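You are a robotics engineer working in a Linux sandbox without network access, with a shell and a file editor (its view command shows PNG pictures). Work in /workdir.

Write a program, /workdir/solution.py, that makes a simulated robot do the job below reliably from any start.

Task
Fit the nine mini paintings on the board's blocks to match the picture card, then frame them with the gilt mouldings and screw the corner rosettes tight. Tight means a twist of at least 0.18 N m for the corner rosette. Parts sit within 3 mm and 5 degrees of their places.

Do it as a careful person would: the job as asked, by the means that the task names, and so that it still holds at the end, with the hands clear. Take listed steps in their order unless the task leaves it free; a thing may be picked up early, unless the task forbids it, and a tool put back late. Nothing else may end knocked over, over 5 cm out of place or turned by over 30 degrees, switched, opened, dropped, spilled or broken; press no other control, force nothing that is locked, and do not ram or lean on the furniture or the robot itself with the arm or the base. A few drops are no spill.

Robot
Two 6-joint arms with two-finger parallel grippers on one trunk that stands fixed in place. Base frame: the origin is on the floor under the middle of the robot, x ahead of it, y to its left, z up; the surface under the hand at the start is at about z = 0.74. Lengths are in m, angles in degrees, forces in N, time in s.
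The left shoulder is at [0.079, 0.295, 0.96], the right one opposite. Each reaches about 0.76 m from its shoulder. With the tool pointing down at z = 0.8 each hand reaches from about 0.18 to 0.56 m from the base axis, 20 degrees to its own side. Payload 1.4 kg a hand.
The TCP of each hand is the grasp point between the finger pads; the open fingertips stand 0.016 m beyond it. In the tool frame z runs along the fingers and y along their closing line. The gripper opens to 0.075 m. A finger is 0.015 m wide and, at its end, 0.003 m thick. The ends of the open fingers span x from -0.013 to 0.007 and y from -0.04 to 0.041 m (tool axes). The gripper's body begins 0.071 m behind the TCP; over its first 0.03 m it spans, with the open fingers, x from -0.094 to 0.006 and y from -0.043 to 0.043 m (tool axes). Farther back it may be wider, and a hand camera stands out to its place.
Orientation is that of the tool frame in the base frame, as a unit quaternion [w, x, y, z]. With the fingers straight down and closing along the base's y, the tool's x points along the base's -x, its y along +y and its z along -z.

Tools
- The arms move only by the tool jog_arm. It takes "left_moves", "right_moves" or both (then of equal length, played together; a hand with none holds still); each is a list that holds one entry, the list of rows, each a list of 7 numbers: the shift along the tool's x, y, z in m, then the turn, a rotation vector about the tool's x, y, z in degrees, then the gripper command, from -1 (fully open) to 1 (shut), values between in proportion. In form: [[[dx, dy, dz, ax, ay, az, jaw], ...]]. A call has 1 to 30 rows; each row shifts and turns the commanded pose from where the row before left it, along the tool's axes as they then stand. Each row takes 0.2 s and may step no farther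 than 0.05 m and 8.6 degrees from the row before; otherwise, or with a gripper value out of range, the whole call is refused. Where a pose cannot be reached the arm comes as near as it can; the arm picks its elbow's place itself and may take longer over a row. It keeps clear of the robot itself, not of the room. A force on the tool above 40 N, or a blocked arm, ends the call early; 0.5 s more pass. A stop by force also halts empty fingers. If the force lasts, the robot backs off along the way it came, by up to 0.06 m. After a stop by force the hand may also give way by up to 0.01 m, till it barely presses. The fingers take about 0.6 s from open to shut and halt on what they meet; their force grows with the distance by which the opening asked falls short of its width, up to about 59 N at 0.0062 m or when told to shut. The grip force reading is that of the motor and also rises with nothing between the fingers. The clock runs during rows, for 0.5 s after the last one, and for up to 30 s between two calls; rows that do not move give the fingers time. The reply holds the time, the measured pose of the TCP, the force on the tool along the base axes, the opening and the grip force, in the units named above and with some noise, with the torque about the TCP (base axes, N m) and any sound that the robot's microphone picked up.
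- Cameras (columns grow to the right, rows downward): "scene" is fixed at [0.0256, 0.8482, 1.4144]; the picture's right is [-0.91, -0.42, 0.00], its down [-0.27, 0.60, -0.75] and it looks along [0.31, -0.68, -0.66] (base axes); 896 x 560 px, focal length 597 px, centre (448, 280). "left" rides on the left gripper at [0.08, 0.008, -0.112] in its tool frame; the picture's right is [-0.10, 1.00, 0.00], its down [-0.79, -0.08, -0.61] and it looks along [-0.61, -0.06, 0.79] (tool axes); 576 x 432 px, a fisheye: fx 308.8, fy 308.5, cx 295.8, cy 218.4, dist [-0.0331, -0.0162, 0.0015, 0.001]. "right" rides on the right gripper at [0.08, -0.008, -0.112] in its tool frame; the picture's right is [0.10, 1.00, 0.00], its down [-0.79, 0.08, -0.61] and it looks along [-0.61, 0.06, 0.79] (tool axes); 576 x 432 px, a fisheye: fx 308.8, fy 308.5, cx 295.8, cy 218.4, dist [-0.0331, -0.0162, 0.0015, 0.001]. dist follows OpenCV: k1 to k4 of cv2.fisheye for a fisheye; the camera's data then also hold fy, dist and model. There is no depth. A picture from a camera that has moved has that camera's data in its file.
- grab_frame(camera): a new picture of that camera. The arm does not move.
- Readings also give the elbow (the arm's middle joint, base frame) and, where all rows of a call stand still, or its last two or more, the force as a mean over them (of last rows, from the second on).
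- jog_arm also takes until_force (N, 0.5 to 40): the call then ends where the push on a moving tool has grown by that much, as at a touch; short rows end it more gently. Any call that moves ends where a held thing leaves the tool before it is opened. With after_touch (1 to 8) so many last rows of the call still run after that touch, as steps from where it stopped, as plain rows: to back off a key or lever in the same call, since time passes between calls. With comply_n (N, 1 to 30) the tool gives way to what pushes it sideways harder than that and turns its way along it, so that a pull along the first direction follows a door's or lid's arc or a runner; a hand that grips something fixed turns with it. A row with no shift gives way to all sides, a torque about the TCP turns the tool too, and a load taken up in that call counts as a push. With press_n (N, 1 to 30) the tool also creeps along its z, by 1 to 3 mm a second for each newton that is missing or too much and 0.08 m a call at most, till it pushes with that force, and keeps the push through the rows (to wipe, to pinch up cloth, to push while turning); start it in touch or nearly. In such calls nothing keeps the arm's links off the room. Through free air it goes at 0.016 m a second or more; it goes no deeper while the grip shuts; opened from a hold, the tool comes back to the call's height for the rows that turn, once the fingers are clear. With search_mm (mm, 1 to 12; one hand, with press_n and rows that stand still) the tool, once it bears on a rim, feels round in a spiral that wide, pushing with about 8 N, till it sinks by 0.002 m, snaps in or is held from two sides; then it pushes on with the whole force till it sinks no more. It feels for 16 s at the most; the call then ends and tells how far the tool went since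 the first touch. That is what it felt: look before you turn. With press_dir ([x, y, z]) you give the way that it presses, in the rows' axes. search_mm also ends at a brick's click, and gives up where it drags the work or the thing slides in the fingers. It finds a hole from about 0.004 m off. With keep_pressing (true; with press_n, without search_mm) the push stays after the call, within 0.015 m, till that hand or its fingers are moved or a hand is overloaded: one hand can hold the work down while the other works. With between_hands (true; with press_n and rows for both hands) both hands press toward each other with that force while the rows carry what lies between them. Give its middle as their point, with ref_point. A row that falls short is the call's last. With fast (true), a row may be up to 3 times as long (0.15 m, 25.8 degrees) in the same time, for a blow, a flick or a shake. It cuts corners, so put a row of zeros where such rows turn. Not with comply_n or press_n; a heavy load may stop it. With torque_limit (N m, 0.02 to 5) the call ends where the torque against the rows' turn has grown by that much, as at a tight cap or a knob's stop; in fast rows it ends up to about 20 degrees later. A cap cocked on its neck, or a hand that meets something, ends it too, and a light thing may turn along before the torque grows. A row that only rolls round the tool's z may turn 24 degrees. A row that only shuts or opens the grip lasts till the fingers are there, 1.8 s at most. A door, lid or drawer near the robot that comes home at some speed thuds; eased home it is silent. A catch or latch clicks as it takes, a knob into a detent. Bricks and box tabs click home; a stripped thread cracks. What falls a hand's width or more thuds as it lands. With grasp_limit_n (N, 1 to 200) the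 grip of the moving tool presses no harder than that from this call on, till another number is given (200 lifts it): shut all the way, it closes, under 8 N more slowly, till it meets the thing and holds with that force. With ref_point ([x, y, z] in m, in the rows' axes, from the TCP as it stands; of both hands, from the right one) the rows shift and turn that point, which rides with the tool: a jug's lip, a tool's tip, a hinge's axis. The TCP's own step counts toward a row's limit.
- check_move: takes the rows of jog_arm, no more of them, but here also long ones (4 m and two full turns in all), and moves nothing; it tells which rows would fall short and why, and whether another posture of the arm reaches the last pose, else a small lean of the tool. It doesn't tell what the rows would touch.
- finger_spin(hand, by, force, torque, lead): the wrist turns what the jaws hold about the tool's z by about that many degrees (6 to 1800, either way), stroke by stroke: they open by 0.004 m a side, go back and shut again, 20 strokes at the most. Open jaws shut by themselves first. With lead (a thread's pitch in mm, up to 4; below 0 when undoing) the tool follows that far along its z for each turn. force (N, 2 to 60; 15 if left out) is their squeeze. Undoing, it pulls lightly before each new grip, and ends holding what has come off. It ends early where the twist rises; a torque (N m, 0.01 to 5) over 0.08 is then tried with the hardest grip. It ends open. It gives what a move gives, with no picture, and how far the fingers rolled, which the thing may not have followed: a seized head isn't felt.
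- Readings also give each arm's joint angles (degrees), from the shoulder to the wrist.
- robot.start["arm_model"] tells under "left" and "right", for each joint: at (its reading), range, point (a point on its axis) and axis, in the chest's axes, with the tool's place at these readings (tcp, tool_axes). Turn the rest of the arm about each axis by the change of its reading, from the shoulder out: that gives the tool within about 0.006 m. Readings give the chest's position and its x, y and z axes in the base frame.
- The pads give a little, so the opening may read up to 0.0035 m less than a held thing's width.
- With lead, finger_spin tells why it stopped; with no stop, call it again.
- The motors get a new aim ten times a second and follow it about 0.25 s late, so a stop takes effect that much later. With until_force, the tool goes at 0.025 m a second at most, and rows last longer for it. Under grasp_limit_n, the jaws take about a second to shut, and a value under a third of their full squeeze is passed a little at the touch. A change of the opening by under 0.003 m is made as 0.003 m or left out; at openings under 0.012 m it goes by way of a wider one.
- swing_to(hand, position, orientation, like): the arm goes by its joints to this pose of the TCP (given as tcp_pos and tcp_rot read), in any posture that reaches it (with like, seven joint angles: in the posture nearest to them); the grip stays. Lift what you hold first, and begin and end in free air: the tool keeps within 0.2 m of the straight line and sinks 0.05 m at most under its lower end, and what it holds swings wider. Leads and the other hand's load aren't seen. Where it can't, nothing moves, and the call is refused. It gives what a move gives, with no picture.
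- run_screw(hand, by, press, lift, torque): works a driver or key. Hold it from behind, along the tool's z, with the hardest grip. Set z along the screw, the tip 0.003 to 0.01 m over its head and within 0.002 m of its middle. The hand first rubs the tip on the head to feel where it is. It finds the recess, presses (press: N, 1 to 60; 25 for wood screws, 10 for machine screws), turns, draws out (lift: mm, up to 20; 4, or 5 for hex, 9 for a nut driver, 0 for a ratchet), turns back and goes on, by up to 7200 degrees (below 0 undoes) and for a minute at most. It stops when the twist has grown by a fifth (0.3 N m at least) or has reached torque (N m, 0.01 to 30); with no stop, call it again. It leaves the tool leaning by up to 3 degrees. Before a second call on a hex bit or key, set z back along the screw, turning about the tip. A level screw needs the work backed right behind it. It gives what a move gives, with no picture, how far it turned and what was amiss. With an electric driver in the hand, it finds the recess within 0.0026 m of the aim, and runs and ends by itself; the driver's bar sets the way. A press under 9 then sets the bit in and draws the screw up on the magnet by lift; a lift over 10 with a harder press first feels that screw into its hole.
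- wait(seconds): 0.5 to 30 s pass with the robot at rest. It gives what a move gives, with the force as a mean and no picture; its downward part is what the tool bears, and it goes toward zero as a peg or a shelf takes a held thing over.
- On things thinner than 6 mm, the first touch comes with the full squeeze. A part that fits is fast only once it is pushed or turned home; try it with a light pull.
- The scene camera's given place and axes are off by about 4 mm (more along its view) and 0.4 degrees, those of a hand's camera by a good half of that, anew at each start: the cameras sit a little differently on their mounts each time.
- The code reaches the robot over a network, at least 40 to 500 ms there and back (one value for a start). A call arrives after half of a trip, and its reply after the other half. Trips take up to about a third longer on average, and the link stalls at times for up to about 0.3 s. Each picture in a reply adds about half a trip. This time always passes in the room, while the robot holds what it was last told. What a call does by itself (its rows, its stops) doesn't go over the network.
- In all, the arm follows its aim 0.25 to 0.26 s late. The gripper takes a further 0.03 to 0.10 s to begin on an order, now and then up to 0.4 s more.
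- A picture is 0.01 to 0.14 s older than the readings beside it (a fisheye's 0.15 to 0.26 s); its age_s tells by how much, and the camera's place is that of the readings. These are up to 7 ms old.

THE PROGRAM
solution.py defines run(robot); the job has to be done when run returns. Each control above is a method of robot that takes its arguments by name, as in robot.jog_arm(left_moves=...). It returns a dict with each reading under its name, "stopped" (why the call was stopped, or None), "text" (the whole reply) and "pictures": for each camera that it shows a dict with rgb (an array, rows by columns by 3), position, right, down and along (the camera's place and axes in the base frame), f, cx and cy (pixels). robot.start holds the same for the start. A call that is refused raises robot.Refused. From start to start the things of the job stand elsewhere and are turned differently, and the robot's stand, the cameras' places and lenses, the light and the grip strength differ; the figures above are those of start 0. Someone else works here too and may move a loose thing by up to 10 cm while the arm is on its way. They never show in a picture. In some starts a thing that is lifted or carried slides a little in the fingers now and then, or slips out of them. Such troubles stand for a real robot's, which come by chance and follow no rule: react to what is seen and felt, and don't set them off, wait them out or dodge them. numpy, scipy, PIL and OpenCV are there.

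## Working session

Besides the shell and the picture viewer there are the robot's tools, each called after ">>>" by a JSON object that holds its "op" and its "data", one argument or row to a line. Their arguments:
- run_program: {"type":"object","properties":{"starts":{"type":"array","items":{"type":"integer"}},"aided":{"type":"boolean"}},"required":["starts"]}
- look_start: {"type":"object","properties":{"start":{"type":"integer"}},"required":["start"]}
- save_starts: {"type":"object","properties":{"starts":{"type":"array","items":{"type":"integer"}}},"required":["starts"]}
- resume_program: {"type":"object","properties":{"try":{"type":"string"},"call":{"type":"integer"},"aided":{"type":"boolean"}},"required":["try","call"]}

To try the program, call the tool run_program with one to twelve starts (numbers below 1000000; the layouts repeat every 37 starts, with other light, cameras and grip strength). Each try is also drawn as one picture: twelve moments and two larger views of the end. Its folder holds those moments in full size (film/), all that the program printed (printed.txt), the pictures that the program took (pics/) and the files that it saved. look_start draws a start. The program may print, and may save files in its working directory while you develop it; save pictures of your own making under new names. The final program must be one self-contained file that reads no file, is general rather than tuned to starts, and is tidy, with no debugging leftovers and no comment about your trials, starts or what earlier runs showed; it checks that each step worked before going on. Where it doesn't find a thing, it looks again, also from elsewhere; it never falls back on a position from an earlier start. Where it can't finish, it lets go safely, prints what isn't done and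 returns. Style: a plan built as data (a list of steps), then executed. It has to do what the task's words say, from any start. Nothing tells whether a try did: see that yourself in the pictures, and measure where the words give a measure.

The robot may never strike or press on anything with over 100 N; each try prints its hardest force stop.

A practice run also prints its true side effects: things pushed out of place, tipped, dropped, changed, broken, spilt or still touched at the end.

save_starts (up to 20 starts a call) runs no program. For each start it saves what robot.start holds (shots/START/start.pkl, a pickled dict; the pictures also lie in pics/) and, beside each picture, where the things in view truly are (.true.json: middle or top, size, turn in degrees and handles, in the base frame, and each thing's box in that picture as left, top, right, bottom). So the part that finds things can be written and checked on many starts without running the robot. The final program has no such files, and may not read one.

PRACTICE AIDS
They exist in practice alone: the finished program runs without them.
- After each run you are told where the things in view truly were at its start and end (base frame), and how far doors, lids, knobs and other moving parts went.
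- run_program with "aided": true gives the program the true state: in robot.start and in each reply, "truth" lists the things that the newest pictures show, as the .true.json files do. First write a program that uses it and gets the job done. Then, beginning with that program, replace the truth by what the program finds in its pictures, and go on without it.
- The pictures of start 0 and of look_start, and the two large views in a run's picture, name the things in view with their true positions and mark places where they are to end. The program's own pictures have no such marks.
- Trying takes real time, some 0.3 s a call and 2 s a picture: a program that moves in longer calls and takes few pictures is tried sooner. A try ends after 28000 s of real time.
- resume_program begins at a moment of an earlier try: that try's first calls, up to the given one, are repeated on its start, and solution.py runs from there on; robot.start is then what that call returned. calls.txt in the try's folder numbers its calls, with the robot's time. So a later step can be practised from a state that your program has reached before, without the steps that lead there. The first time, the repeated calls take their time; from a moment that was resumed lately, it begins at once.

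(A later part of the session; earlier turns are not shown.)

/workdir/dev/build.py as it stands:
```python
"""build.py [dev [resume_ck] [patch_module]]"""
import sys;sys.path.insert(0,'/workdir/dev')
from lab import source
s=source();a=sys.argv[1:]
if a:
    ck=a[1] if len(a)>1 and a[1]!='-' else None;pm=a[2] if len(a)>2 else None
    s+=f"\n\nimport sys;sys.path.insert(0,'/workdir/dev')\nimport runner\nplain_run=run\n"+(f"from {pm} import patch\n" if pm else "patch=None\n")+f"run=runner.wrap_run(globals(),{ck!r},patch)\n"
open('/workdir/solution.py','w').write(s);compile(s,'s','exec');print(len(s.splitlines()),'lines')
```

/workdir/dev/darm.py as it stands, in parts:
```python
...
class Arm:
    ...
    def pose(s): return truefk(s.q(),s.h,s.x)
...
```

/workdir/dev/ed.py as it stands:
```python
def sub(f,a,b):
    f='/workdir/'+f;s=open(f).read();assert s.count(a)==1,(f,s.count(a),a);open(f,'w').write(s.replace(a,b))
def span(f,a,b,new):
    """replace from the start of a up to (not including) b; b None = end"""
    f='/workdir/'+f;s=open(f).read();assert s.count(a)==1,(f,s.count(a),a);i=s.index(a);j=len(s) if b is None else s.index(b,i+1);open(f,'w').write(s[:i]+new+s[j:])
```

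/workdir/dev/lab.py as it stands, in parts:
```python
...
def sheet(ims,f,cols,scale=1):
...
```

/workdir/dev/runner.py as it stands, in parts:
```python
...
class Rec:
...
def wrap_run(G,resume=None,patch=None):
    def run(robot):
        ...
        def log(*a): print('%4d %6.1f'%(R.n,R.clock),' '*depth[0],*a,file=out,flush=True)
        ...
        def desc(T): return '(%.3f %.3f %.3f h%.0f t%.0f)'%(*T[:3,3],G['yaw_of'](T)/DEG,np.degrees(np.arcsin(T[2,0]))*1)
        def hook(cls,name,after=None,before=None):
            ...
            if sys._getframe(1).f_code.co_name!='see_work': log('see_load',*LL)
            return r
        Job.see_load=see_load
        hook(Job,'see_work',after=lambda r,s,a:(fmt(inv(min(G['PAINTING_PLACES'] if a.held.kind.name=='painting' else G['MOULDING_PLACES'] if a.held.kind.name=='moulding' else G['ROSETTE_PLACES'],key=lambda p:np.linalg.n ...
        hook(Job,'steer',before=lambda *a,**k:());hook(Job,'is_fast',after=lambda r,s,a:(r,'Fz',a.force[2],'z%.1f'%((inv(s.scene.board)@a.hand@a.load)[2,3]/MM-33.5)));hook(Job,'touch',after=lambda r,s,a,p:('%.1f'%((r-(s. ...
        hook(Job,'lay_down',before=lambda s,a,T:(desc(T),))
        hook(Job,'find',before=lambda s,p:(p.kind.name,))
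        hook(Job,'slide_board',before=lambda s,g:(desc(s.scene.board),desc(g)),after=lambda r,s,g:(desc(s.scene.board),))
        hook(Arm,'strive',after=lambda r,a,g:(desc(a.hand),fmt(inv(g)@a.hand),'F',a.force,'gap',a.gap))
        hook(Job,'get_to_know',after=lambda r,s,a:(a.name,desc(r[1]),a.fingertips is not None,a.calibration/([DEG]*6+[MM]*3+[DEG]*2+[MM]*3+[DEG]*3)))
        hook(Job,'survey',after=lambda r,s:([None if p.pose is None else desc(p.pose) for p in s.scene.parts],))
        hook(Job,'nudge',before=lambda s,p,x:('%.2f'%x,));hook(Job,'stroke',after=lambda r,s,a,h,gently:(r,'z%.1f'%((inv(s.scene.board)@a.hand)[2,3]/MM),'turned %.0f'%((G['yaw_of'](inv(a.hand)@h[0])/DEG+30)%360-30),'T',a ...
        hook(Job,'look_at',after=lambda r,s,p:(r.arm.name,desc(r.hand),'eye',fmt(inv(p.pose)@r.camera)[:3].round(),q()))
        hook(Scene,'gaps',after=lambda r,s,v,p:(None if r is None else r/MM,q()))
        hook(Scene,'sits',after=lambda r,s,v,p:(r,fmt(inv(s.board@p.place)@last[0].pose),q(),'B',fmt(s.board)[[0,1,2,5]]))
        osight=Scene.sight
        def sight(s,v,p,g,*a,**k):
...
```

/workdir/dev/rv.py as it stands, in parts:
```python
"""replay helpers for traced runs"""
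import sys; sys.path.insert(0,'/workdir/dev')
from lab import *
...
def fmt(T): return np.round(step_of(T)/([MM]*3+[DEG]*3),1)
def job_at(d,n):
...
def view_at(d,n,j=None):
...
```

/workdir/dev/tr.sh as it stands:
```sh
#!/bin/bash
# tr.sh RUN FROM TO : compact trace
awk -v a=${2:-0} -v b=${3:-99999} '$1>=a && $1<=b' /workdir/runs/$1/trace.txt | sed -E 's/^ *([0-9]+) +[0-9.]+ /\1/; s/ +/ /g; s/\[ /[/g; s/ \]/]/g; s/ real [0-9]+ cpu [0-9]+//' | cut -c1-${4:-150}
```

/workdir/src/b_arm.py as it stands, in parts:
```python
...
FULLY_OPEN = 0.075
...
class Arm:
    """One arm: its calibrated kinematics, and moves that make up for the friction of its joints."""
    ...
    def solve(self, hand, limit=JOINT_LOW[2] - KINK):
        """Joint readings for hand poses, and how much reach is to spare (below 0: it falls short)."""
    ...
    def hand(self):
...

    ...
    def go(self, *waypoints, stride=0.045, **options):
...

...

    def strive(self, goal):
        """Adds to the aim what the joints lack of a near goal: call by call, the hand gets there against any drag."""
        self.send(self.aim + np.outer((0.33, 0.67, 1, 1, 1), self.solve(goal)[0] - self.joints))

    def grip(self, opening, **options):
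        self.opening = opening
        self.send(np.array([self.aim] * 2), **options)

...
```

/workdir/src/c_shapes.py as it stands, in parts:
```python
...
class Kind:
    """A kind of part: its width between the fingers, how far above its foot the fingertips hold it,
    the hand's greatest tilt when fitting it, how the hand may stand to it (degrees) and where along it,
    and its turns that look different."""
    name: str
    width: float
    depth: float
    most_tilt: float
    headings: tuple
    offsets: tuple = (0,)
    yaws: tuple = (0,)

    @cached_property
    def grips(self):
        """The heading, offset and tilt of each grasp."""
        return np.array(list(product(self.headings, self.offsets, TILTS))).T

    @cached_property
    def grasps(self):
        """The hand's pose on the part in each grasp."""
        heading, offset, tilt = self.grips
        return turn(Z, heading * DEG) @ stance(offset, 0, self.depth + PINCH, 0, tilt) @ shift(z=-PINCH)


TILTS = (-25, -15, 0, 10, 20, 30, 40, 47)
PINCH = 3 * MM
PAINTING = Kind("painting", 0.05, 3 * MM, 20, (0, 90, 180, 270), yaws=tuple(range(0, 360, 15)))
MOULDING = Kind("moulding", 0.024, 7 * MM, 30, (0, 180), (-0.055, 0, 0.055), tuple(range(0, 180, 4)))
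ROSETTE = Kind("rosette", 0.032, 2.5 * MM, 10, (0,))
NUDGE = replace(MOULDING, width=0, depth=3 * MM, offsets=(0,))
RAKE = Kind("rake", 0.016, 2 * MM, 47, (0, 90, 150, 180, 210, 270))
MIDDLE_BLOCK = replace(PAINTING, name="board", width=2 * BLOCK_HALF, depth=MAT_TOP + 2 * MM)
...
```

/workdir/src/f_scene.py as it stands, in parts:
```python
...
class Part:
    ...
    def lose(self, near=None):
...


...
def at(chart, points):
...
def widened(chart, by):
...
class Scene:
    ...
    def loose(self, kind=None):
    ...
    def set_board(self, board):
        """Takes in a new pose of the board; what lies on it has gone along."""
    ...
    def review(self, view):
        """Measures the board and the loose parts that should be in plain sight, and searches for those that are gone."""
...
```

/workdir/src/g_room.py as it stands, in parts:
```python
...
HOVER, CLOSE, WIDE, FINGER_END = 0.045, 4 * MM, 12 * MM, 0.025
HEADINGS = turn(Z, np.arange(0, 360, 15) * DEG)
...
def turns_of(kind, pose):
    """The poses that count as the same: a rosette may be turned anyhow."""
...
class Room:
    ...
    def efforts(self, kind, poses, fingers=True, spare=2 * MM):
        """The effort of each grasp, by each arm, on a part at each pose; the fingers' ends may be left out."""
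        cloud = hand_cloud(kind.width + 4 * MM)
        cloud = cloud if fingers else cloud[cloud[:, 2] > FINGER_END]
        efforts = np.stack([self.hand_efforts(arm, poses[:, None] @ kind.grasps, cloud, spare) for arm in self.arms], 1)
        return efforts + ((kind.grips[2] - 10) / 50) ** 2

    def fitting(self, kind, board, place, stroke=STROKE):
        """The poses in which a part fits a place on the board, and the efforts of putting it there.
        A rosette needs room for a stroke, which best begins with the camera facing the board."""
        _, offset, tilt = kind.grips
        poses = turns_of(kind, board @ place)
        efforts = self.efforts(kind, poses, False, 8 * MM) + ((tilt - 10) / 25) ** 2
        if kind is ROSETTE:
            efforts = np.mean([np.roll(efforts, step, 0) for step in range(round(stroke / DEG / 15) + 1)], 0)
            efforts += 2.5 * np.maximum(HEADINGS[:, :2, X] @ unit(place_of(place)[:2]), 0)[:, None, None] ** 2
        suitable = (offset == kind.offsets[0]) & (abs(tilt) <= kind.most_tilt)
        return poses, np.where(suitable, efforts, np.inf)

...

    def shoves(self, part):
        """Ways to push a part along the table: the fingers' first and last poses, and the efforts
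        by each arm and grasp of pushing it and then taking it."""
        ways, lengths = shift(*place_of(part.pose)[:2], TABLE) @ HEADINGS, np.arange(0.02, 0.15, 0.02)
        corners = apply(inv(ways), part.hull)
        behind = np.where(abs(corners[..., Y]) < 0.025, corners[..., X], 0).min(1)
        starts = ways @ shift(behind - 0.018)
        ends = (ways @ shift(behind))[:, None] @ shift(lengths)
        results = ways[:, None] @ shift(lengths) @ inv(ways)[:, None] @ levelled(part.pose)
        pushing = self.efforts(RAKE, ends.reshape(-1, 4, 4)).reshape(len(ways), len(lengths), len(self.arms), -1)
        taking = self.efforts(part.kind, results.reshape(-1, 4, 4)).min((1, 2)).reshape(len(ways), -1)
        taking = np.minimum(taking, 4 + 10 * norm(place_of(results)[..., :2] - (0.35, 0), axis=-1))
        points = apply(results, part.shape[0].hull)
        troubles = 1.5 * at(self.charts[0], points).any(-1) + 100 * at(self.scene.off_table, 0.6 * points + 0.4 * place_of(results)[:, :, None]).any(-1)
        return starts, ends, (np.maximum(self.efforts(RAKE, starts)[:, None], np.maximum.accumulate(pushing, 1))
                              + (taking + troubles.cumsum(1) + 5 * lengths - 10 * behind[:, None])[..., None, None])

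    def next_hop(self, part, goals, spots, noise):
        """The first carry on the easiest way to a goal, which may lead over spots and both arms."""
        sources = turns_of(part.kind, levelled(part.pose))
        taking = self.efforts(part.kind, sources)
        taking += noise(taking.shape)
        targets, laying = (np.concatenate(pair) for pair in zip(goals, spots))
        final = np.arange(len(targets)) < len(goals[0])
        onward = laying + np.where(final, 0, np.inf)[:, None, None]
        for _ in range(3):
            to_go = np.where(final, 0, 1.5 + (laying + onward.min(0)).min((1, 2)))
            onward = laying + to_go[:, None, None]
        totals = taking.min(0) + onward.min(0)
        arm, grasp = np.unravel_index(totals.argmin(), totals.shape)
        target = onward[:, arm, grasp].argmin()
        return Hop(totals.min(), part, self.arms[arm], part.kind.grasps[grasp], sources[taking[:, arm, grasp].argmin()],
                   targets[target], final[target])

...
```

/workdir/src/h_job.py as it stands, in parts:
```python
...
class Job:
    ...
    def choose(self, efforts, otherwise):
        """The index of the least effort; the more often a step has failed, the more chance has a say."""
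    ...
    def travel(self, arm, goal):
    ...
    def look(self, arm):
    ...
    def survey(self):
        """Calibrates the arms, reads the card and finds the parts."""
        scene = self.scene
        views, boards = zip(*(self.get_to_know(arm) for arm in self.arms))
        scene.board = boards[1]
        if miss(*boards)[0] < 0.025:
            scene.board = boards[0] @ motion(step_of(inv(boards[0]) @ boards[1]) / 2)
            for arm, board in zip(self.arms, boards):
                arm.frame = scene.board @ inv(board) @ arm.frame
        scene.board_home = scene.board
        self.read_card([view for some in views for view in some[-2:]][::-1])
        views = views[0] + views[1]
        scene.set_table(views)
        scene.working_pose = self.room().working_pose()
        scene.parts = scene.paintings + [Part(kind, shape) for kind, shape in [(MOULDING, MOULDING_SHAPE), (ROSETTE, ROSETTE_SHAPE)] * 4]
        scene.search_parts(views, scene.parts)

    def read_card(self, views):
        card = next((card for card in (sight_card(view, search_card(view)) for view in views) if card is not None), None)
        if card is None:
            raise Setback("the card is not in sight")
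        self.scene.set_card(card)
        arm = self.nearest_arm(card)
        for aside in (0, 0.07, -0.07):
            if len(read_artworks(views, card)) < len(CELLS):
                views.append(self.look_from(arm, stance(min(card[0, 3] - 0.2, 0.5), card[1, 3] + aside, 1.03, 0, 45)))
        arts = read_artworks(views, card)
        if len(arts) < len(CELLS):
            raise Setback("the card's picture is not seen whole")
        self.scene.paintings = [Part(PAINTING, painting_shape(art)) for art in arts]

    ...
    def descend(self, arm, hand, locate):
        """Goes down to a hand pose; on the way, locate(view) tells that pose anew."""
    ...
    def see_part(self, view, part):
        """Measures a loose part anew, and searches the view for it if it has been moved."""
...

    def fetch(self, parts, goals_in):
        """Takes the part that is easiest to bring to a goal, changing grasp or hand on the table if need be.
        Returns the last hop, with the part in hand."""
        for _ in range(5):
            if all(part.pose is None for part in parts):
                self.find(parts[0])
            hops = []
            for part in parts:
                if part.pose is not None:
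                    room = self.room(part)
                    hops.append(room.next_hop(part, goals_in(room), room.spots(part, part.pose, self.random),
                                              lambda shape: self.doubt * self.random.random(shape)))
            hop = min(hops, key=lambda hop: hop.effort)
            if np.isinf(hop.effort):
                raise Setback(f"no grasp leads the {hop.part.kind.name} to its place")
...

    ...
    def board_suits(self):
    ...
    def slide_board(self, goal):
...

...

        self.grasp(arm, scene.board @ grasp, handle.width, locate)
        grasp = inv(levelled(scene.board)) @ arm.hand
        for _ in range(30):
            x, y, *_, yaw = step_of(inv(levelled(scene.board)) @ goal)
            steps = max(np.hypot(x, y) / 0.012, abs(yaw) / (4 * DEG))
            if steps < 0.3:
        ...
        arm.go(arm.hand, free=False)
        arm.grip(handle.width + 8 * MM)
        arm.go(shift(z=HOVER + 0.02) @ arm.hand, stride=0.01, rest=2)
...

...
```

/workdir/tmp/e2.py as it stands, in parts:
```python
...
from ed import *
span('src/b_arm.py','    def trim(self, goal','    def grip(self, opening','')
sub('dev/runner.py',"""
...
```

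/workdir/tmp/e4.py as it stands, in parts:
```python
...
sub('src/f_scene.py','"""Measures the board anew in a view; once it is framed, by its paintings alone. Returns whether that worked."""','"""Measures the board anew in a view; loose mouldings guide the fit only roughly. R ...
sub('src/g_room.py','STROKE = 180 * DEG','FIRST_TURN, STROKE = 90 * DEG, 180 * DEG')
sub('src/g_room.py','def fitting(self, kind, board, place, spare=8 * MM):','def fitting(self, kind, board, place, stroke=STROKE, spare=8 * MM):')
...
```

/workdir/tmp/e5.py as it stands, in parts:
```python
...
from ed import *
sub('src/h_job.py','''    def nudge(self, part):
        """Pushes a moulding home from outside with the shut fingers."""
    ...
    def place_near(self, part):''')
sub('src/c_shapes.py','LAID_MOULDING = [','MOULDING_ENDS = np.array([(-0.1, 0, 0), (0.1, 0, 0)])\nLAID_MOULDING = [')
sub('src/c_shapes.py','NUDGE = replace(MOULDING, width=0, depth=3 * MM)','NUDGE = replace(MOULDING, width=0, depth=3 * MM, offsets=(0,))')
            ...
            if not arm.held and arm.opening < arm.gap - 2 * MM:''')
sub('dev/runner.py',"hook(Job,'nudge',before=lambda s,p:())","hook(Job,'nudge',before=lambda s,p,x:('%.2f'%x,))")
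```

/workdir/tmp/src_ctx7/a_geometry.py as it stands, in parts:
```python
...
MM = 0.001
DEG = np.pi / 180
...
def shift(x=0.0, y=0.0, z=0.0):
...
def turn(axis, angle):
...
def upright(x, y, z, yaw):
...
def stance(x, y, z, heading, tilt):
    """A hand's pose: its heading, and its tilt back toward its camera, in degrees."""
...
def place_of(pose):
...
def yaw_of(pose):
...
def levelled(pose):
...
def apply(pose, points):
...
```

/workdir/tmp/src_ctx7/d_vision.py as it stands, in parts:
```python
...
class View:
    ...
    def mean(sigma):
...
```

View /workdir/tmp/a.png

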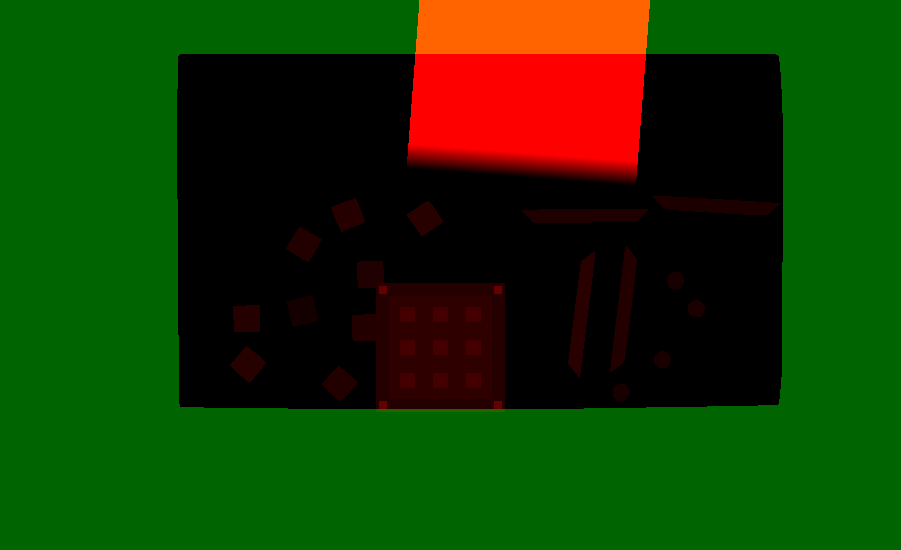

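```bash
cd /workdir; cat > /tmp/e1.py <<'E'
import sys;sys.path.insert(0,'/workdir/dev')
from ed import *
sub('src/c_shapes.py','''RAKE = Kind("rake", 0.016, 2 * MM, 47, (0, 90, 150, 180, 210, 270))''','''FINGER = Kind("finger", 0, 0.013, 47, tuple(range(0, 360, 15)), rolls=(-90, 0, 90))''')
span('src/c_shapes.py','''    """A kind of part: its width''','''TILTS = ''','''    """A kind of part: its width between the fingers, how far above its foot the fingertips hold it,
    the hand's greatest tilt when fitting it, how the hand may stand to it (degrees) and where along it,
    how the hand may roll about the fingers, and the part's turns that look different."""
    name: str
    width: float
    depth: float
    most_tilt: float
    headings: tuple
    offsets: tuple = (0,)
    rolls: tuple = (0,)
    yaws: tuple = (0,)

    @cached_property
    def grips(self):
        """The heading, offset, roll and tilt of each grasp."""
        return np.array(list(product(self.headings, self.offsets, self.rolls, TILTS))).T

    @cached_property
    def grasps(self):
        """The hand's pose on the part in each grasp."""
        heading, offset, roll, tilt = self.grips
        return turn(Z, heading * DEG) @ stance(offset, 0, self.depth + PINCH, 0, tilt) @ upright(0, 0, -PINCH, roll * DEG)


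''')
sub('src/c_shapes.py','''(-0.055, 0, 0.055), tuple(range(0, 180, 4)))''','''(-0.055, 0, 0.055), yaws=tuple(range(0, 180, 4)))''')
sub('src/g_room.py','kind.grips[2] - 10','kind.grips[-1] - 10')
sub('src/g_room.py','_, offset, tilt = kind.grips','_, offset, _, tilt = kind.grips')
span('src/g_room.py','''    def shoves(self''','''    def next_hop''','''    def drags(self, part):
        """Poses to which a part may be dragged, and the efforts of dragging it there and taking it."""
        lengths = np.arange(0, 0.17, 0.02)
        poses = HEADINGS[:, None] @ shift(lengths) @ inv(HEADINGS)[:, None] @ levelled(part.pose)
        taking = self.efforts(part.kind, poses.reshape(-1, 4, 4)).min((1, 2)).reshape(len(HEADINGS), -1)
        taking = np.minimum(taking, 4 + 20 * norm(place_of(poses)[..., :2] - (0.35, 0), axis=-1))
        troubles = (4 * at(self.charts[0], apply(poses, part.shape[0].hull)).mean(-1)
                    + 100 * at(self.scene.off_table, apply(poses, part.shape[0].hull * 0.6)).any(-1))
        return poses[:, 1:], (taking + 5 * lengths + troubles.cumsum(1))[:, 1:]

''')
span('src/b_arm.py','''    def strive(self''','''    def grip(self''','''    def haul(self, goal, press):
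        """Drags the hand level to a pose while it presses down with some force. Each step adds to the aim what
        the joints lack, so that the hand keeps its lean against any drag. It ends early where the grip slips."""
        gap = self.gap
        for _ in range(30):
            (x, y, _), yaw = place_of(self.hand) - place_of(goal), yaw_of(self.hand @ inv(goal))
            steps = max(np.hypot(x, y) / 0.012, abs(yaw) / (4 * DEG))
            if steps < 0.3 or self.gap < gap - 4 * MM:
                break
            x, y, yaw = np.multiply((x, y, yaw), max(1 - 1 / steps, 0))
            height = self.hand[2, 3] + (self.force[Z] - press) * 0.7 * MM
            near = upright(goal[0, 3] + x, goal[1, 3] + y, height, yaw) @ shift(*-place_of(goal)) @ goal
            self.send(self.aim + np.outer((0.33, 0.67, 1, 1, 1), self.solve(near)[0] - self.joints))
        self.go(self.hand, free=False)

''')
span('src/h_job.py','''        grasp = inv(levelled(scene.board)) @ arm.hand
''','''        arm.grip(handle.width + 8 * MM)''','''        grasp = inv(levelled(scene.board)) @ arm.hand
        arm.haul(goal @ grasp, 1)
        scene.set_board(levelled(arm.hand @ inv(grasp)))
''')
sub('src/h_job.py','''    def fetch(self, parts, goals_in):''','''    def drag(self, part, goal):
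        """Presses the shut fingers on top of a part and drags it to a goal."""
        room, before = self.room(part), levelled(part.pose)
        points = shift(np.multiply(part.kind.offsets, 1.5))
        efforts = room.efforts(FINGER, before @ points) + room.efforts(FINGER, goal @ points)
        point, index, grasp = self.choose(efforts, f"the {part.kind.name} lies out of reach")
        arm, grasp = self.arms[index], points[point] @ FINGER.grasps[grasp]

        def locate(view):
            self.see_part(view, part)
            return shift(z=3 * MM) @ part.pose @ grasp

        arm.opening = 0.03
        self.descend(arm, before @ grasp, locate)
        arm.grip(0)
        arm.go(shift(z=-0.012) @ part.pose @ grasp, stride=4 * MM, rest=2, free=False)
        part.lose(goal)
        arm.haul(goal @ grasp, 4)
        arm.opening = FULLY_OPEN
        arm.go(shift(z=0.02) @ arm.hand, shift(z=0.08) @ arm.hand, stride=0.015, rest=2)
        self.scene.review(self.look(arm))

    def turn_over(self, part):
        """Tilts a part onto its edge and rolls it on over the table, while it pivots between the fingers."""
        def spots_in(room):
            spots, efforts = room.spots(part, near, self.random, widened(room.charts[0], 0.03))
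            efforts = efforts.reshape(*efforts.shape[:2], -1, len(TILTS))
            efforts = efforts + efforts[..., -1:] + np.where(np.equal(TILTS, TILTS[0]), 0, np.inf)
            return spots, efforts.reshape(*efforts.shape[:2], -1)

        near, half = part.pose, part.kind.width / 2
        hop = self.fetch([part], spots_in)
        arm, spot = hop.arm, levelled(hop.target @ hop.grasp)
        self.travel(arm, spot @ stance(half, 0, half + 0.02, 0, TILTS[-1]))
        arm.grip(0, grasp_limit_n=8)
        path = [(half, half - 8 * MM), (half / 3, half - 8 * MM), (-half, half / 2 - 5 * MM), (-half - 0.015, 0)]
        arm.go(*(spot @ stance(x, 0, z, 0, TILTS[-1]) for x, z in path), stride=3 * MM, rest=2, free=False)
        arm.grip(FULLY_OPEN, grasp_limit_n=200)
        arm.held = None
        part.lose(arm.hand)
        arm.go(shift(z=0.08) @ arm.hand, stride=0.015, rest=2)
        self.scene.review(self.look(arm))

    def fetch(self, parts, goals_in):''')
sub('dev/runner.py','''        hook(Arm,'strive',after=lambda r,a,g:(desc(a.hand),fmt(inv(g)@a.hand),'F',a.force,'gap',a.gap))''','''        hook(Arm,'haul',before=lambda a,g,p:(desc(a.hand),'to',desc(g)),after=lambda r,a,g,p:(fmt(inv(g)@a.hand),'gap',a.gap))
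        osend=Arm.send
        def send(a,aims,**k):
            r=osend(a,aims,**k)
            if sys._getframe(1).f_code.co_name=='haul': log('step',desc(a.hand),'lean%.1f'%(G['lean_of'](a.hand)/DEG),'F',a.force,'gap',a.gap)
            return r
        Arm.send=send
        hook(Job,'drag',before=lambda s,p,g:(p.kind.name,desc(p.pose),desc(g)),after=lambda r,s,p,g:(None if p.pose is None else desc(p.pose),))
        hook(Job,'turn_over',before=lambda s,p:(p.kind.name,desc(p.pose)),after=lambda r,s,p:(None if p.pose is None else desc(p.pose),))''')
E
python /tmp/e1.py; cat dev/p_peck.py | head -20; cd dev; cat > t1.py <<'E'
from rv import *
rng=np.random.default_rng(0)
def sim(j,p,verbose=False):
    for k in range(4):
        r=j.room(p);e=r.efforts(p.kind,turns_of(p.kind,p.pose)).min()
        if e<3.5: return k,e
        P,ef=r.drags(p);i=np.unravel_index(ef.argmin(),ef.shape)
        pts=shift(np.multiply(p.kind.offsets,1.5));ee=r.efforts(FINGER,levelled(p.pose)@pts)+r.efforts(FINGER,P[i]@pts);g=np.unravel_index(ee.argmin(),ee.shape)
        if verbose: print('  ',p.kind.name,fmt(p.pose)[[0,1,5]],'e%.1f'%e,'dir',i[0]*15,'len',20+20*i[1],'%.1f'%ef.min(),'pt',g[0],'arm',g[1],FINGER.grips[:,g[2]],'%.1f'%ee.min())
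        if ef.min()+1>=e or np.isinf(ee.min()): return k,e
        p.pose=P[i]
    return 9,e
for s in (1,2,6,12,20,23,27,32):
    j=job_at(f'031_start{s}',0);S=j.scene;t=time.time()
    for p in S.parts:
        if p.pose is not None:
            o=p.pose;r=sim(j,p,True);p.pose=o
            if r[0] or r[1]>3.5: print(s,r)
    out=[]
    for trial in range(150):
        p=S.parts[rng.integers(17)];o=p.pose
        if o is None: continue
        a=rng.uniform(0,6.28);p.pose=shift(np.cos(a)*.1,np.sin(a)*.1)@o@turn(Z,rng.uniform(-.3,.3));r=j.room(p)
        if not at(r.charts[CLOSE]+S.off_table,p.hull).any():
            P=p.pose;x=sim(j,p);out.append(x)
            if x[1]>5 or x[0]==9: print('   BAD',p.kind.name,fmt(P)[[0,1,5]],'%.3f'%np.hypot(P[0,3]-.06,abs(P[1,3])-.3),x[0],x[1])
        p.pose=o
    print(s,len(out),np.bincount([x[0] for x in out]),'marginal',sum(x[1]>3.5 for x in out),'%.0fs'%(time.time()-t))
E
python t1.py
```

```text
def patch(G,job,R):
    g=G;np=G['np'];shift=G['shift'];MM=.001;S=job.scene;inv=np.linalg.inv;log=G['log']
    rng=np.random.default_rng(1)
    def run(R):
        part=S.parts[10]
        for k,place in enumerate([G['ROSETTE_PLACES'][i] for i in (3,2,0,1)]):
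            arm,top=job.bring([part],place)
            log('CORNER',arm.name,G['fmt'](top))
            sight=inv(arm.load)[:3,:3]@(arm.mount()[:3,3]-arm.load[:3,3])
            def t(aside,tag):
                h=job.touch(arm,top@shift(*aside));kin=G['fmt'](inv(job.hand_for(arm,top))@arm.hand)[:2];F=arm.force[2];seen=job.see_work(arm)
                log('PECK',tag,'%.1f'%(h/MM),'F',F,'kin',kin,'seen',G['fmt'](inv(top)@seen)[:3]);return h
            e=np.mean([t((0,a),'ref') for a in(-5*MM,5*MM)])
            arm.load=arm.load@shift(*-e*sight/sight[2])
            for i in range(12): t(rng.normal(0,1.0*MM,2)*(i>1),'try')
            t((0,5*MM),'ref')
            job.recover()
    G['plain_run']=run
1 52 [50  2] marginal 0 1s
   moulding [ 610.8 -340.9  -81.6] einf dir 150 len 60 0.3 pt 0 arm 1 [ 75   0 -90  10] 0.0
2 (1, np.float64(0.0))
2 48 [45  3] marginal 0 1s
6 52 [50  2] marginal 0 1s
   moulding [ 667.7 -268.7  -89.4] einf dir 210 len 120 0.6 pt 0 arm 1 [90  0 90 30] 0.3
12 (1, np.float64(0.0))
   moulding [ 687.1 -531.1  -93.4] einf dir 180 len 160 0.8 pt 1 arm 1 [ 45   0 -90  40] 0.7
12 (1, np.float64(0.0))
   BAD moulding [ 784.2 -507.6 -106.7] 0.753 0 inf
12 39 [31  8] marginal 1 2s
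20 53 [49  4] marginal 0 1s
   moulding [ 652.8 -369.2  -73.4] einf dir 195 len 80 0.4 pt 0 arm 1 [ 60   0 -90  20] 0.1
23 (1, np.float64(0.0))
23 58 [55  3] marginal 0 1s
   BAD rosette [ 799.8 -372.1   11.9] 0.743 0 inf
   BAD rosette [ 798.9 -395.1  -10.8] 0.745 0 inf
   BAD rosette [ 769.6 -452.     6. ] 0.726 0 inf
27 47 [46  1] marginal 3 1s
   BAD painting [817.4 233.3 -77.8] 0.760 0 inf
   BAD painting [824.8 319.2 -79.5] 0.765 0 inf
32 49 [47  2] marginal 2 1s
```

```bash
cd /workdir; cat > /tmp/e1.py <<'E'
import sys;sys.path.insert(0,'/workdir/dev')
from ed import *
sub('src/h_job.py','''        arm.opening = 0.03
        self.descend(arm, before @ grasp, locate)
        arm.grip(0)
''','''        arm.opening = 0
        self.descend(arm, before @ grasp, locate)
''')
sub('src/h_job.py','''        arm.opening = FULLY_OPEN
        arm.go(shift(z=0.02) @ arm.hand, shift(z=0.08) @ arm.hand, stride=0.015, rest=2)
        self.scene.review(self.look(arm))

    def turn_over''','''        arm.go(shift(z=0.08) @ arm.hand, stride=0.015)
        arm.grip(FULLY_OPEN)
        self.scene.review(self.look(arm))

    def turn_over''')
E
python /tmp/e1.py; cat > dev/p_drag.py <<'E'
def patch(G,job,R):
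    np=G['np'];shift=G['shift'];S=job.scene;log=G['log']
    def att(n,f):
        if not G['attempt'](job,n,f): G['attempt'](job,'recover',job.recover)
    def run(R):
        job.survey()
        for _ in range(2):
            if not job.board_suits(): att('pull',job.pull_board)
        far=lambda p:-np.hypot(p.pose[0,3]-.06,abs(p.pose[1,3])-.3) if p.pose is not None else 0
        for kind,n in ((G['MOULDING'],2),(G['PAINTING'],1),(G['ROSETTE'],1)):
            for p in sorted(S.loose(kind),key=far)[:n]:
                P,ef=job.room(p).drags(p);ef[:,:2]+=3;i=np.unravel_index(ef.argmin(),ef.shape)
                att('drag',lambda:job.drag(p,P[i]))
        for kind,n in ((G['ROSETTE'],2),(G['PAINTING'],2)):
            for p in sorted(S.loose(kind),key=far)[-n-1:][::-1]:
                if p.pose is not None and n:
                    n-=1;att('turn',lambda:job.turn_over(p))
    G['plain_run']=run
E
python dev/build.py dev - p_drag
```

```text
1960 lines
```

>>> {"op": "run_program", "data": {
  "starts": [1,12,23,32],
  "aided": true
}}

```text
start 1: the program ran to its end; ended at 540 s after 303 calls; force stops 0; side effects: none; picture: runs/032_start1/film.png
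truly, at the start (base frame, m): mounting board middle [0.345, 0.066, 0.757], turned -89.0 degrees; mini painting middle [0.526, 0.31, 0.746], turned -119.0 degrees; mini painting middle [0.25, 0.308, 0.746], turned 29.0 degrees; mini painting middle [0.553, 0.169, 0.746], turned -113.0 degrees; mini painting middle [0.604, 0.531, 0.746], turned -139.0 degrees; mini painting middle [0.25, 0.518, 0.746], turned -93.0 degrees; mini painting middle [0.568, 0.419, 0.746], turned -44.0 degrees; mini painting middle [0.372, 0.267, 0.746], turned 171.0 degrees; mini painting middle [0.541, 0.067, 0.746], turned -176.0 degrees; mini painting middle [0.339, 0.363, 0.746], turned 34.0 degrees; gilt moulding middle [0.38, -0.09, 0.747], turned 0.0 degrees; gilt moulding middle [0.42, -0.146, 0.747], turned 176.0 degrees; gilt moulding middle [0.331, -0.231, 0.747], turned -14.0 degrees; gilt moulding middle [0.361, -0.444, 0.747], turned 169.0 degrees; corner rosette middle [0.244, -0.364, 0.746], turned 175.0 degrees; corner rosette middle [0.216, -0.134, 0.746], turned -70.0 degrees
truly, at the end (base frame, m): mounting board middle [0.394, 0.004, 0.757], turned -90.0 degrees; mini painting middle [0.526, 0.31, 0.746], turned -119.0 degrees; mini painting middle [0.229, 0.231, 0.746], turned 39.0 degrees; mini painting middle [0.553, 0.169, 0.746], turned -113.0 degrees; mini painting middle [0.554, 0.529, 0.746], turned -140.0 degrees; mini painting middle [0.25, 0.518, 0.746], turned -93.0 degrees; mini painting middle [0.568, 0.419, 0.746], turned -44.0 degrees; mini painting middle [0.372, 0.267, 0.746], turned 171.0 degrees; mini painting middle [0.452, 0.28, 0.746], turned 131.0 degrees; mini painting middle [0.359, 0.351, 0.765], turned -178.0 degrees; gilt moulding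 middle [0.315, -0.296, 0.747], turned -12.0 degrees; gilt moulding middle [0.566, -0.213, 0.747], turned -117.0 degrees; gilt moulding middle [0.331, -0.231, 0.747], turned -14.0 degrees; gilt moulding middle [0.371, -0.445, 0.747], turned 169.0 degrees; corner rosette middle [0.449, -0.15, 0.746], turned 8.0 degrees; corner rosette middle [0.216, -0.134, 0.746], turned -70.0 degrees
turn: the painting is not where it was

start 12: the program ran to its end; ended at 572 s after 323 calls; force stops 0; side effects: none; picture: runs/032_start12/film.png
truly, at the start (base frame, m): mounting board middle [0.451, -0.028, 0.757], turned -92.0 degrees; mini painting middle [0.546, 0.158, 0.746], turned 93.0 degrees; mini painting middle [0.665, 0.203, 0.746], turned -158.0 degrees; mini painting middle [0.656, 0.048, 0.746], turned 124.0 degrees; mini painting middle [0.609, 0.29, 0.746], turned -121.0 degrees; mini painting middle [0.369, 0.402, 0.746], turned 50.0 degrees; mini painting middle [0.44, 0.169, 0.746], turned 1.0 degrees; mini painting middle [0.33, 0.218, 0.746], turned -43.0 degrees; mini painting middle [0.457, 0.405, 0.746], turned -89.0 degrees; mini painting middle [0.472, 0.293, 0.746], turned 12.0 degrees; gilt moulding middle [0.467, -0.264, 0.747], turned -7.0 degrees; gilt moulding middle [0.662, -0.258, 0.747], turned 90.0 degrees; gilt moulding middle [0.475, -0.35, 0.747], turned 173.0 degrees; gilt moulding middle [0.675, -0.529, 0.747], turned 86.0 degrees; corner rosette middle [0.375, -0.425, 0.746], turned -20.0 degrees; corner rosette middle [0.31, -0.342, 0.746], turned -157.0 degrees
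truly, at the end (base frame, m): mounting board middle [0.405, 0.012, 0.757], turned -91.0 degrees; mini painting middle [0.665, 0.203, 0.746], turned -158.0 degrees; mini painting middle [0.627, 0.086, 0.746], turned -32.0 degrees; mini painting middle [0.609, 0.29, 0.746], turned -121.0 degrees; mini painting middle [0.368, 0.4, 0.746], turned 51.0 degrees; mini painting middle [0.443, 0.219, 0.746], turned 0.0 degrees; mini painting middle [0.29, 0.218, 0.746], turned -81.0 degrees; mini painting middle [0.457, 0.405, 0.746], turned -89.0 degrees; mini painting middle [0.472, 0.293, 0.746], turned 12.0 degrees; gilt moulding middle [0.467, -0.264, 0.747], turned -7.0 degrees; gilt moulding middle [0.641, -0.256, 0.752], turned 91.0 degrees; gilt moulding middle [0.475, -0.35, 0.747], turned 173.0 degrees; gilt moulding middle [0.651, -0.528, 0.752], turned 84.0 degrees; corner rosette middle [0.325, -0.441, 0.746], turned -155.0 degrees; corner rosette middle [0.323, -0.486, 0.746], turned 110.0 degrees; corner rosette middle [0.508, -0.419, 0.746], turned 180.0 degrees
turn: left hand out of reach, approached as far as the arm can
recover: the painting has slipped from the fingers
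turn: the painting is not where it was

start 23: the program ran to its end; ended at 417 s after 270 calls; force stops 0; side effects: none; picture: runs/032_start23/film.png
truly, at the start (base frame, m): mounting board middle [0.478, -0.021, 0.757], turned -23.0 degrees; mini painting middle [0.44, 0.212, 0.746], turned 128.0 degrees; mini painting middle [0.291, 0.275, 0.746], turned 25.0 degrees; mini painting middle [0.531, 0.462, 0.746], turned 110.0 degrees; mini painting middle [0.301, 0.353, 0.746], turned 80.0 degrees; mini painting middle [0.272, 0.437, 0.746], turned 133.0 degrees; mini painting middle [0.372, 0.339, 0.746], turned 90.0 degrees; mini painting middle [0.469, 0.324, 0.746], turned -57.0 degrees; mini painting middle [0.604, 0.275, 0.746], turned 28.0 degrees; mini painting middle [0.444, 0.501, 0.746], turned 5.0 degrees; gilt moulding middle [0.66, -0.373, 0.747], turned 106.0 degrees; gilt moulding middle [0.45, -0.234, 0.747], turned 172.0 degrees; gilt moulding middle [0.404, -0.31, 0.747], turned -177.0 degrees; gilt moulding middle [0.456, -0.369, 0.747], turned 0.0 degrees; corner rosette middle [0.417, -0.524, 0.746], turned -12.0 degrees; corner rosette middle [0.357, -0.554, 0.746], turned -91.0 degrees
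truly, at the end (base frame, m): 
turn: the rosette is not where it was
turn: left hand out of reach, approached as far as the arm can

start 32: the program ran to its end; ended at 451 s after 268 calls; force stops 0; side effects: none; picture: runs/032_start32/film.png
truly, at the start (base frame, m): mounting board middle [0.549, -0.022, 0.757], turned -92.0 degrees; mini painting middle [0.577, 0.174, 0.746], turned 24.0 degrees; mini painting middle [0.341, 0.223, 0.746], turned -145.0 degrees; mini painting middle [0.434, 0.172, 0.746], turned 178.0 degrees; mini painting middle [0.555, 0.269, 0.746], turned -84.0 degrees; mini painting middle [0.388, 0.395, 0.746], turned -122.0 degrees; mini painting middle [0.66, 0.153, 0.746], turned 86.0 degrees; mini painting middle [0.595, 0.482, 0.746], turned 3.0 degrees; mini painting middle [0.495, 0.37, 0.746], turned 146.0 degrees; mini painting middle [0.728, 0.287, 0.746], turned -81.0 degrees; gilt moulding middle [0.476, -0.196, 0.747], turned -1.0 degrees; gilt moulding middle [0.426, -0.255, 0.747], turned 177.0 degrees; gilt moulding middle [0.478, -0.308, 0.747], turned -180.0 degrees; gilt moulding middle [0.46, -0.384, 0.747], turned -1.0 degrees; corner rosette middle [0.439, -0.508, 0.746], turned -69.0 degrees; corner rosette middle [0.339, -0.464, 0.746], turned 161.0 degrees
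truly, at the end (base frame, m):
```

```bash
cd /workdir; sed -n '/= pull/,$p' runs/032_start12/trace.txt | grep -vE " sight |see_load" | sed -E 's/^ *([0-9]+) +[0-9.]+ /\1/; s/ +/ /g; s/\[ /[/g; s/ \]/]/g; s/ real [0-9]+ cpu [0-9]+//' | cut -c1-130 | awk 'NR<75'
```

```text
65 ===== pull
65 take left painting 0 from (0.551 0.160 0.742 h-88 t20) to (0.562 0.205 0.743 h-27 t20) final e0.1
76 lower [0.9 -2.7 3.8 -0.6 0.2 0.3] True
80 grasp gap 0.049
82 lay_down (0.561 0.205 0.740 h153 t0)
86 lower [2.4 -0.5 4.1 0.1 -0.3 0.3] True
90 take left painting 5 from (0.445 0.171 0.743 h1 t10) to (0.446 0.223 0.743 h1 t10) final e0.1
98 lower [-0. -0.7 1.6 -0.1 -0.2 -0.1] True
100 grasp gap 0.0493
102 lay_down (0.446 0.223 0.740 h1 t0)
106 lower [0.5 0.6 3.2 -0. -0.3 -0.1] True
110 slide_board (0.455 -0.026 0.740 h-2 t0) (0.404 0.020 0.740 h0 t0)
117 lower [0.3 0.4 0.4 0. -0.1 0.2] True
118 grasp gap 0.0285
118 haul (0.455 -0.026 0.758 h88 t10) to (0.405 0.021 0.758 h90 t10)
119 step (0.453 -0.025 0.758 h89 t9) lean9.4 F [4.4 0.1 3.] gap 0.0285
120 step (0.453 -0.024 0.758 h89 t9) lean8.9 F [5.3 -2.3 2.4] gap 0.0285
121 step (0.448 -0.020 0.758 h89 t9) lean8.8 F [2.8 -4.2 2.1] gap 0.0285
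122 step (0.443 -0.015 0.758 h89 t9) lean9.3 F [3.7 -3.4 0.5] gap 0.0285
123 step (0.430 -0.004 0.758 h89 t10) lean10.0 F [3.2 -2.9 2.6] gap 0.0288
124 step (0.422 0.004 0.758 h89 t10) lean9.7 F [5. -2.6 1.9] gap 0.0285
125 step (0.415 0.010 0.758 h89 t10) lean9.6 F [5.1 -2.2 1.5] gap 0.0285
126 step (0.406 0.018 0.758 h90 t9) lean9.4 F [4.2 -2.5 0.7] gap 0.0285
127 haul [-3.7 -1.6 -0.1 -0.4 0.6 -0.2] gap 0.0285
130 slide_board (0.408 0.014 0.740 h-1 t-0)
130 ===== drag
130 drag moulding (0.687 -0.532 0.736 h-93 t0) (0.527 -0.532 0.736 h-93 t0)
137 lower [-0.4 1.3 2.2 0.1 0.1 -0.1] True
141 haul (0.690 -0.533 0.759 h-139 t-1) to (0.528 -0.533 0.750 h-138 t0)
142 step (0.689 -0.533 0.759 h-139 t-1) lean42.5 F [1.4 -0.1 2.4] gap 0.0
143 step (0.678 -0.533 0.759 h-139 t-0) lean40.3 F [1.6 0.6 1.7] gap 0.0
144 step (0.667 -0.532 0.759 h-139 t0) lean40.2 F [1.3 -0.6 1.4] gap 0.0
145 step (0.656 -0.532 0.758 h-139 t-0) lean39.9 F [0.6 0.1 3.1] gap 0.0
146 step (0.636 -0.530 0.745 h-139 t1) lean38.2 F [2.1 0.4 0.9] gap 0.0
147 step (0.626 -0.529 0.745 h-138 t-0) lean40.2 F [3.1 -0.1 2.] gap 0.0
148 step (0.616 -0.529 0.745 h-138 t-0) lean40.5 F [2.3 -0.4 1.2] gap 0.0
149 step (0.605 -0.530 0.745 h-138 t-1) lean40.3 F [1.7 0.5 1.8] gap 0.0
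150 step (0.595 -0.530 0.745 h-138 t-0) lean40.0 F [2.4 0. 1.5] gap 0.0
151 step (0.585 -0.530 0.744 h-138 t0) lean40.1 F [1.4 0.9 1.] gap 0.0
152 step (0.575 -0.530 0.745 h-138 t-0) lean40.5 F [2.8 0.5 2.2] gap 0.0
153 step (0.564 -0.531 0.744 h-138 t-0) lean40.1 F [2.5 1.1 3.1] gap 0.0
154 step (0.553 -0.531 0.744 h-138 t-0) lean40.0 F [1.6 1. 2.5] gap 0.0
155 step (0.542 -0.532 0.744 h-138 t-0) lean40.4 F [2.1 0.4 2.7] gap 0.0
156 step (0.531 -0.533 0.744 h-138 t-0) lean40.1 F [2.4 0.7 2.] gap 0.0
157 haul [-2.3 -1.2 -5.4 0.2 0.3 -0.1] gap 0.0
160 drag None
160 ===== drag
160 drag moulding (0.667 -0.255 0.737 h-89 t-0) (0.551 -0.224 0.737 h-89 t0)
170 lower [-0.1 1.3 2.8 -0.1 0.1 -0.] True
174 haul (0.678 -0.174 0.757 h-90 t-0) to (0.552 -0.142 0.751 h-89 t0)
175 step (0.678 -0.173 0.757 h-90 t-1) lean32.0 F [0.5 -0.5 3.3] gap 0.0
176 step (0.672 -0.172 0.756 h-90 t0) lean31.0 F [1.7 -0.3 3.4] gap 0.0
177 step (0.659 -0.169 0.756 h-90 t0) lean30.0 F [2.3 -0.3 1.7] gap 0.0
178 step (0.647 -0.167 0.756 h-90 t-0) lean30.1 F [0.8 -0.3 4.2] gap 0.0
179 step (0.625 -0.165 0.743 h-90 t0) lean27.2 F [1.7 -0.7 1.7] gap 0.0
180 step (0.618 -0.163 0.742 h-91 t0) lean30.8 F [1.9 0.4 0.4] gap 0.0
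181 step (0.609 -0.160 0.742 h-91 t0) lean30.8 F [1.7 -1.2 1.3] gap 0.0
182 step (0.600 -0.158 0.743 h-90 t0) lean30.5 F [3. -0.5 3.1] gap 0.0
183 step (0.589 -0.154 0.742 h-90 t0) lean30.4 F [3.1 -1.8 2.3] gap 0.0
184 step (0.579 -0.151 0.742 h-90 t-0) lean30.3 F [2.1 -0.9 1.5] gap 0.0
185 step (0.569 -0.148 0.742 h-90 t0) lean30.2 F [2. -2.2 2.4] gap 0.0
186 step (0.559 -0.144 0.742 h-90 t0) lean30.0 F [2.7 -1.2 2.1] gap 0.0
187 step (0.554 -0.142 0.742 h-89 t-0) lean30.5 F [1.7 -2.4 3.2] gap 0.0
188 haul [0.4 -2.1 -8.5 0.6 0.2 -0.3] gap 0.0
191 drag (0.642 -0.255 0.750 h-89 t1)
191 ===== drag
191 drag painting (0.662 0.051 0.741 h124 t-0) (0.593 0.091 0.741 h124 t0)
205 lower [-0.3 -1. 2. -0. -0.1 0.1] True
209 haul (0.668 0.048 0.756 h-131 t-1) to (0.594 0.090 0.754 h-131 t0)
210 step (0.669 0.048 0.755 h-131 t-1) lean32.9 F [0.5 -0.8 0.9] gap 0.0
211 step (0.660 0.052 0.755 h-132 t-0) lean30.6 F [2.3 -1.1 1.7] gap 0.0
212 step (0.650 0.056 0.755 h-132 t-0) lean29.8 F [2.5 -1.4 1.3] gap 0.0
213 step (0.640 0.061 0.755 h-132 t-0) lean30.1 F [2.9 -1.6 2.2] gap 0.0
214 step (0.629 0.067 0.755 h-132 t-0) lean30.1 F [1.2 -0.3 1.5] gap 0.0
```

```bash
cd /workdir; for s in 1 12 23 32; do echo == $s; sed -n '/= pull/,$p' runs/032_start$s/trace.txt | grep -E "drag |turn_over|SETBACK|slide_board|  ! " | sed -E 's/^ *([0-9]+) +[0-9.]+ /\1/; s/ +/ /g; s/\[ /[/g; s/ \]/]/g; s/ real [0-9]+ cpu [0-9]+//; s/ t-?[0-9]\)/)/g' | cut -c1-200; done; dev/tr.sh 032_start12 214 222 100
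```

```text
== 1
120 slide_board (0.349 0.062 0.740 h0) (0.398 0.000 0.740 h0)
143 slide_board (0.398 0.000 0.740 h-1)
143 ===== drag
143 drag moulding (0.517 -0.248 0.740 h62) (0.569 -0.218 0.740 h62)
168 drag (0.573 -0.213 0.736 h63)
168 ===== drag
168 drag moulding (0.361 -0.449 0.738 h-12) (0.421 -0.449 0.738 h-12)
188 drag (0.372 -0.448 0.737 h-11)
188 ===== drag
188 drag painting (0.612 0.529 0.741 h-140) (0.552 0.529 0.741 h-140)
215 drag (0.561 0.528 0.744 h-141)
215 ===== drag
215 drag rosette (0.555 -0.313 0.739 h0) (0.525 -0.365 0.739 h0)
238 drag (0.527 -0.360 0.738 h0)
238 turn_over rosette (0.246 -0.366 0.738 h-0)
257 turn_over None
257 turn_over rosette (0.337 -0.347 0.738 h0)
276 turn_over None
276 turn_over painting (0.255 0.306 0.739 h29)
279 SETBACK Setback('the painting is not where it was')
285 turn_over painting (0.344 0.362 0.740 h33)
303 turn_over None
== 12
110 slide_board (0.455 -0.026 0.740 h-2) (0.404 0.020 0.740 h0)
130 slide_board (0.408 0.014 0.740 h-1)
130 ===== drag
130 drag moulding (0.687 -0.532 0.736 h-93) (0.527 -0.532 0.736 h-93)
160 drag None
160 ===== drag
160 drag moulding (0.667 -0.255 0.737 h-89) (0.551 -0.224 0.737 h-89)
191 drag (0.642 -0.255 0.750 h-89)
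191 ===== drag
191 drag painting (0.662 0.051 0.741 h124) (0.593 0.091 0.741 h124)
222 drag None
222 ===== drag
222 drag rosette (0.535 -0.451 0.741 h0) (0.505 -0.399 0.741 h0)
244 drag (0.514 -0.418 0.739 h0)
244 turn_over rosette (0.314 -0.341 0.739 h-0)
261 turn_over (0.327 -0.486 0.740 h0)
261 turn_over rosette (0.379 -0.424 0.740 h0)
281 turn_over None
281 turn_over painting (0.331 0.221 0.740 h-43)
299 ! jog_arm [('stopped', None), ('left hand out of reach, approached as far as the arm can', "row 18 (row 18: the arm would meet the robot's body; short by 0.006 m and 1.0 degrees)")]
300 SETBACK Setback('left hand out of reach, approached as far as the arm can')
302 ! jog_arm [('stopped', 'stopped in row 5 (left hand): the held thing left the tool; the commanded pose is now the measured one')]
306 SETBACK Setback('the painting has slipped from the fingers')
306 turn_over painting (0.370 0.405 0.741 h50)
308 SETBACK Setback('the painting is not where it was')
== 23
70 slide_board (0.465 -0.018 0.740 h-23) (0.386 0.020 0.740 h0)
98 slide_board (0.386 0.019 0.740 h-1)
98 ===== drag
98 drag moulding (0.652 -0.369 0.737 h-73) (0.575 -0.390 0.737 h-73)
121 drag (0.584 -0.358 0.736 h123)
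121 ===== drag
121 drag moulding (0.445 -0.366 0.739 h-180) (0.388 -0.350 0.739 h-180)
146 drag (0.383 -0.353 0.738 h-180)
146 ===== drag
146 drag painting (0.590 0.279 0.740 h28) (0.548 0.321 0.740 h28)
168 drag (0.551 0.317 0.741 h27)
168 ===== drag
168 drag rosette (0.491 -0.467 0.740 h-0) (0.533 -0.424 0.740 h-0)
191 drag (0.536 -0.429 0.740 h0)
191 turn_over rosette (0.332 -0.438 0.740 h-0)
193 SETBACK Setback('the rosette is not where it was')
199 turn_over rosette (0.345 -0.555 0.742 h-0)
219 turn_over (0.358 -0.482 0.741 h-0)
219 turn_over painting (0.277 0.280 0.741 h25)
236 ! jog_arm [('stopped', None), ('left hand out of reach, approached as far as the arm can', "row 16 (row 16: the arm would meet the robot's body; short by 0.009 m and 1.0 degrees)")]
237 SETBACK Setback('left hand out of reach, approached as far as the arm can')
252 turn_over painting (0.284 0.357 0.740 h81)
270 turn_over None
== 32
68 slide_board (0.550 -0.025 0.740 h-2) (0.398 0.000 0.740 h0)
105 slide_board (0.401 -0.002 0.740 h-1)
105 ===== drag
105 drag moulding (0.476 -0.200 0.739 h179) (0.536 -0.200 0.739 h179)
126 drag (0.513 -0.200 0.737 h179)
126 ===== drag
126 drag moulding (0.476 -0.311 0.740 h0) (0.536 -0.311 0.740 h0)
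147 drag (0.512 -0.312 0.738 h0)
147 ===== drag
147 drag painting (0.731 0.283 0.739 h-81) (0.679 0.313 0.739 h-81)
176 drag (0.729 0.284 0.744 h-82)
176 ===== drag
176 drag rosette (0.655 -0.363 0.739 h0) (0.595 -0.363 0.739 h0)
202 drag (0.640 -0.363 0.740 h0)
202 turn_over rosette (0.338 -0.469 0.739 h-0)
220 turn_over None
220 turn_over rosette (0.437 -0.515 0.739 h0)
236 turn_over None
236 turn_over painting (0.342 0.222 0.741 h-146)
252 turn_over None
252 turn_over painting (0.389 0.392 0.741 h-122)
268 turn_over None
214 step (0.629 0.067 0.755 h-132 t-0) lean30.1 F [1.2 -0.3 1.5] gap 0.0
215 step (0.614 0.079 0.743 h-131 t0) lean28.8 F [1.5 -0.5 1.1] gap 0.0
216 step (0.606 0.083 0.743 h-131 t-0) lean30.2 F [1.2 -0.6 1.7] gap 0.0
217 step (0.596 0.088 0.743 h-131 t-0) lean30.6 F [2. -1.7 1.] gap 0.0
218 step (0.595 0.089 0.743 h-131 t0) lean30.6 F [1.8 -1.3 1.5] gap 0.0
219 haul [0.8 -3.7 -11.1 0.8 -0.2 -0.3] gap 0.0
222 drag None
222 ===== drag
222 drag rosette (0.535 -0.451 0.741 h0 t0) (0.505 -0.399 0.741 h0 t0)
```

```bash
cd /workdir/dev; cat > t1.py <<'E'
from rv import *
ims=[]
for s,ns in ((1,(257,276,303)),(12,(261,281,160,191)),(23,(219,270,121)),(32,(220,236,252,268,176))):
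    for n in ns:
        j,v=view_at(f'032_start{s}',n);im=v.lens['rgb'][0:260,130:460].copy();cv2.putText(im,f'{s}:{n}',(5,20),0,.6,(255,255,0),2);ims.append(im)
sheet(ims,'/workdir/tmp/a.png',4)
E
python t1.py
```

```text
(no output)
```

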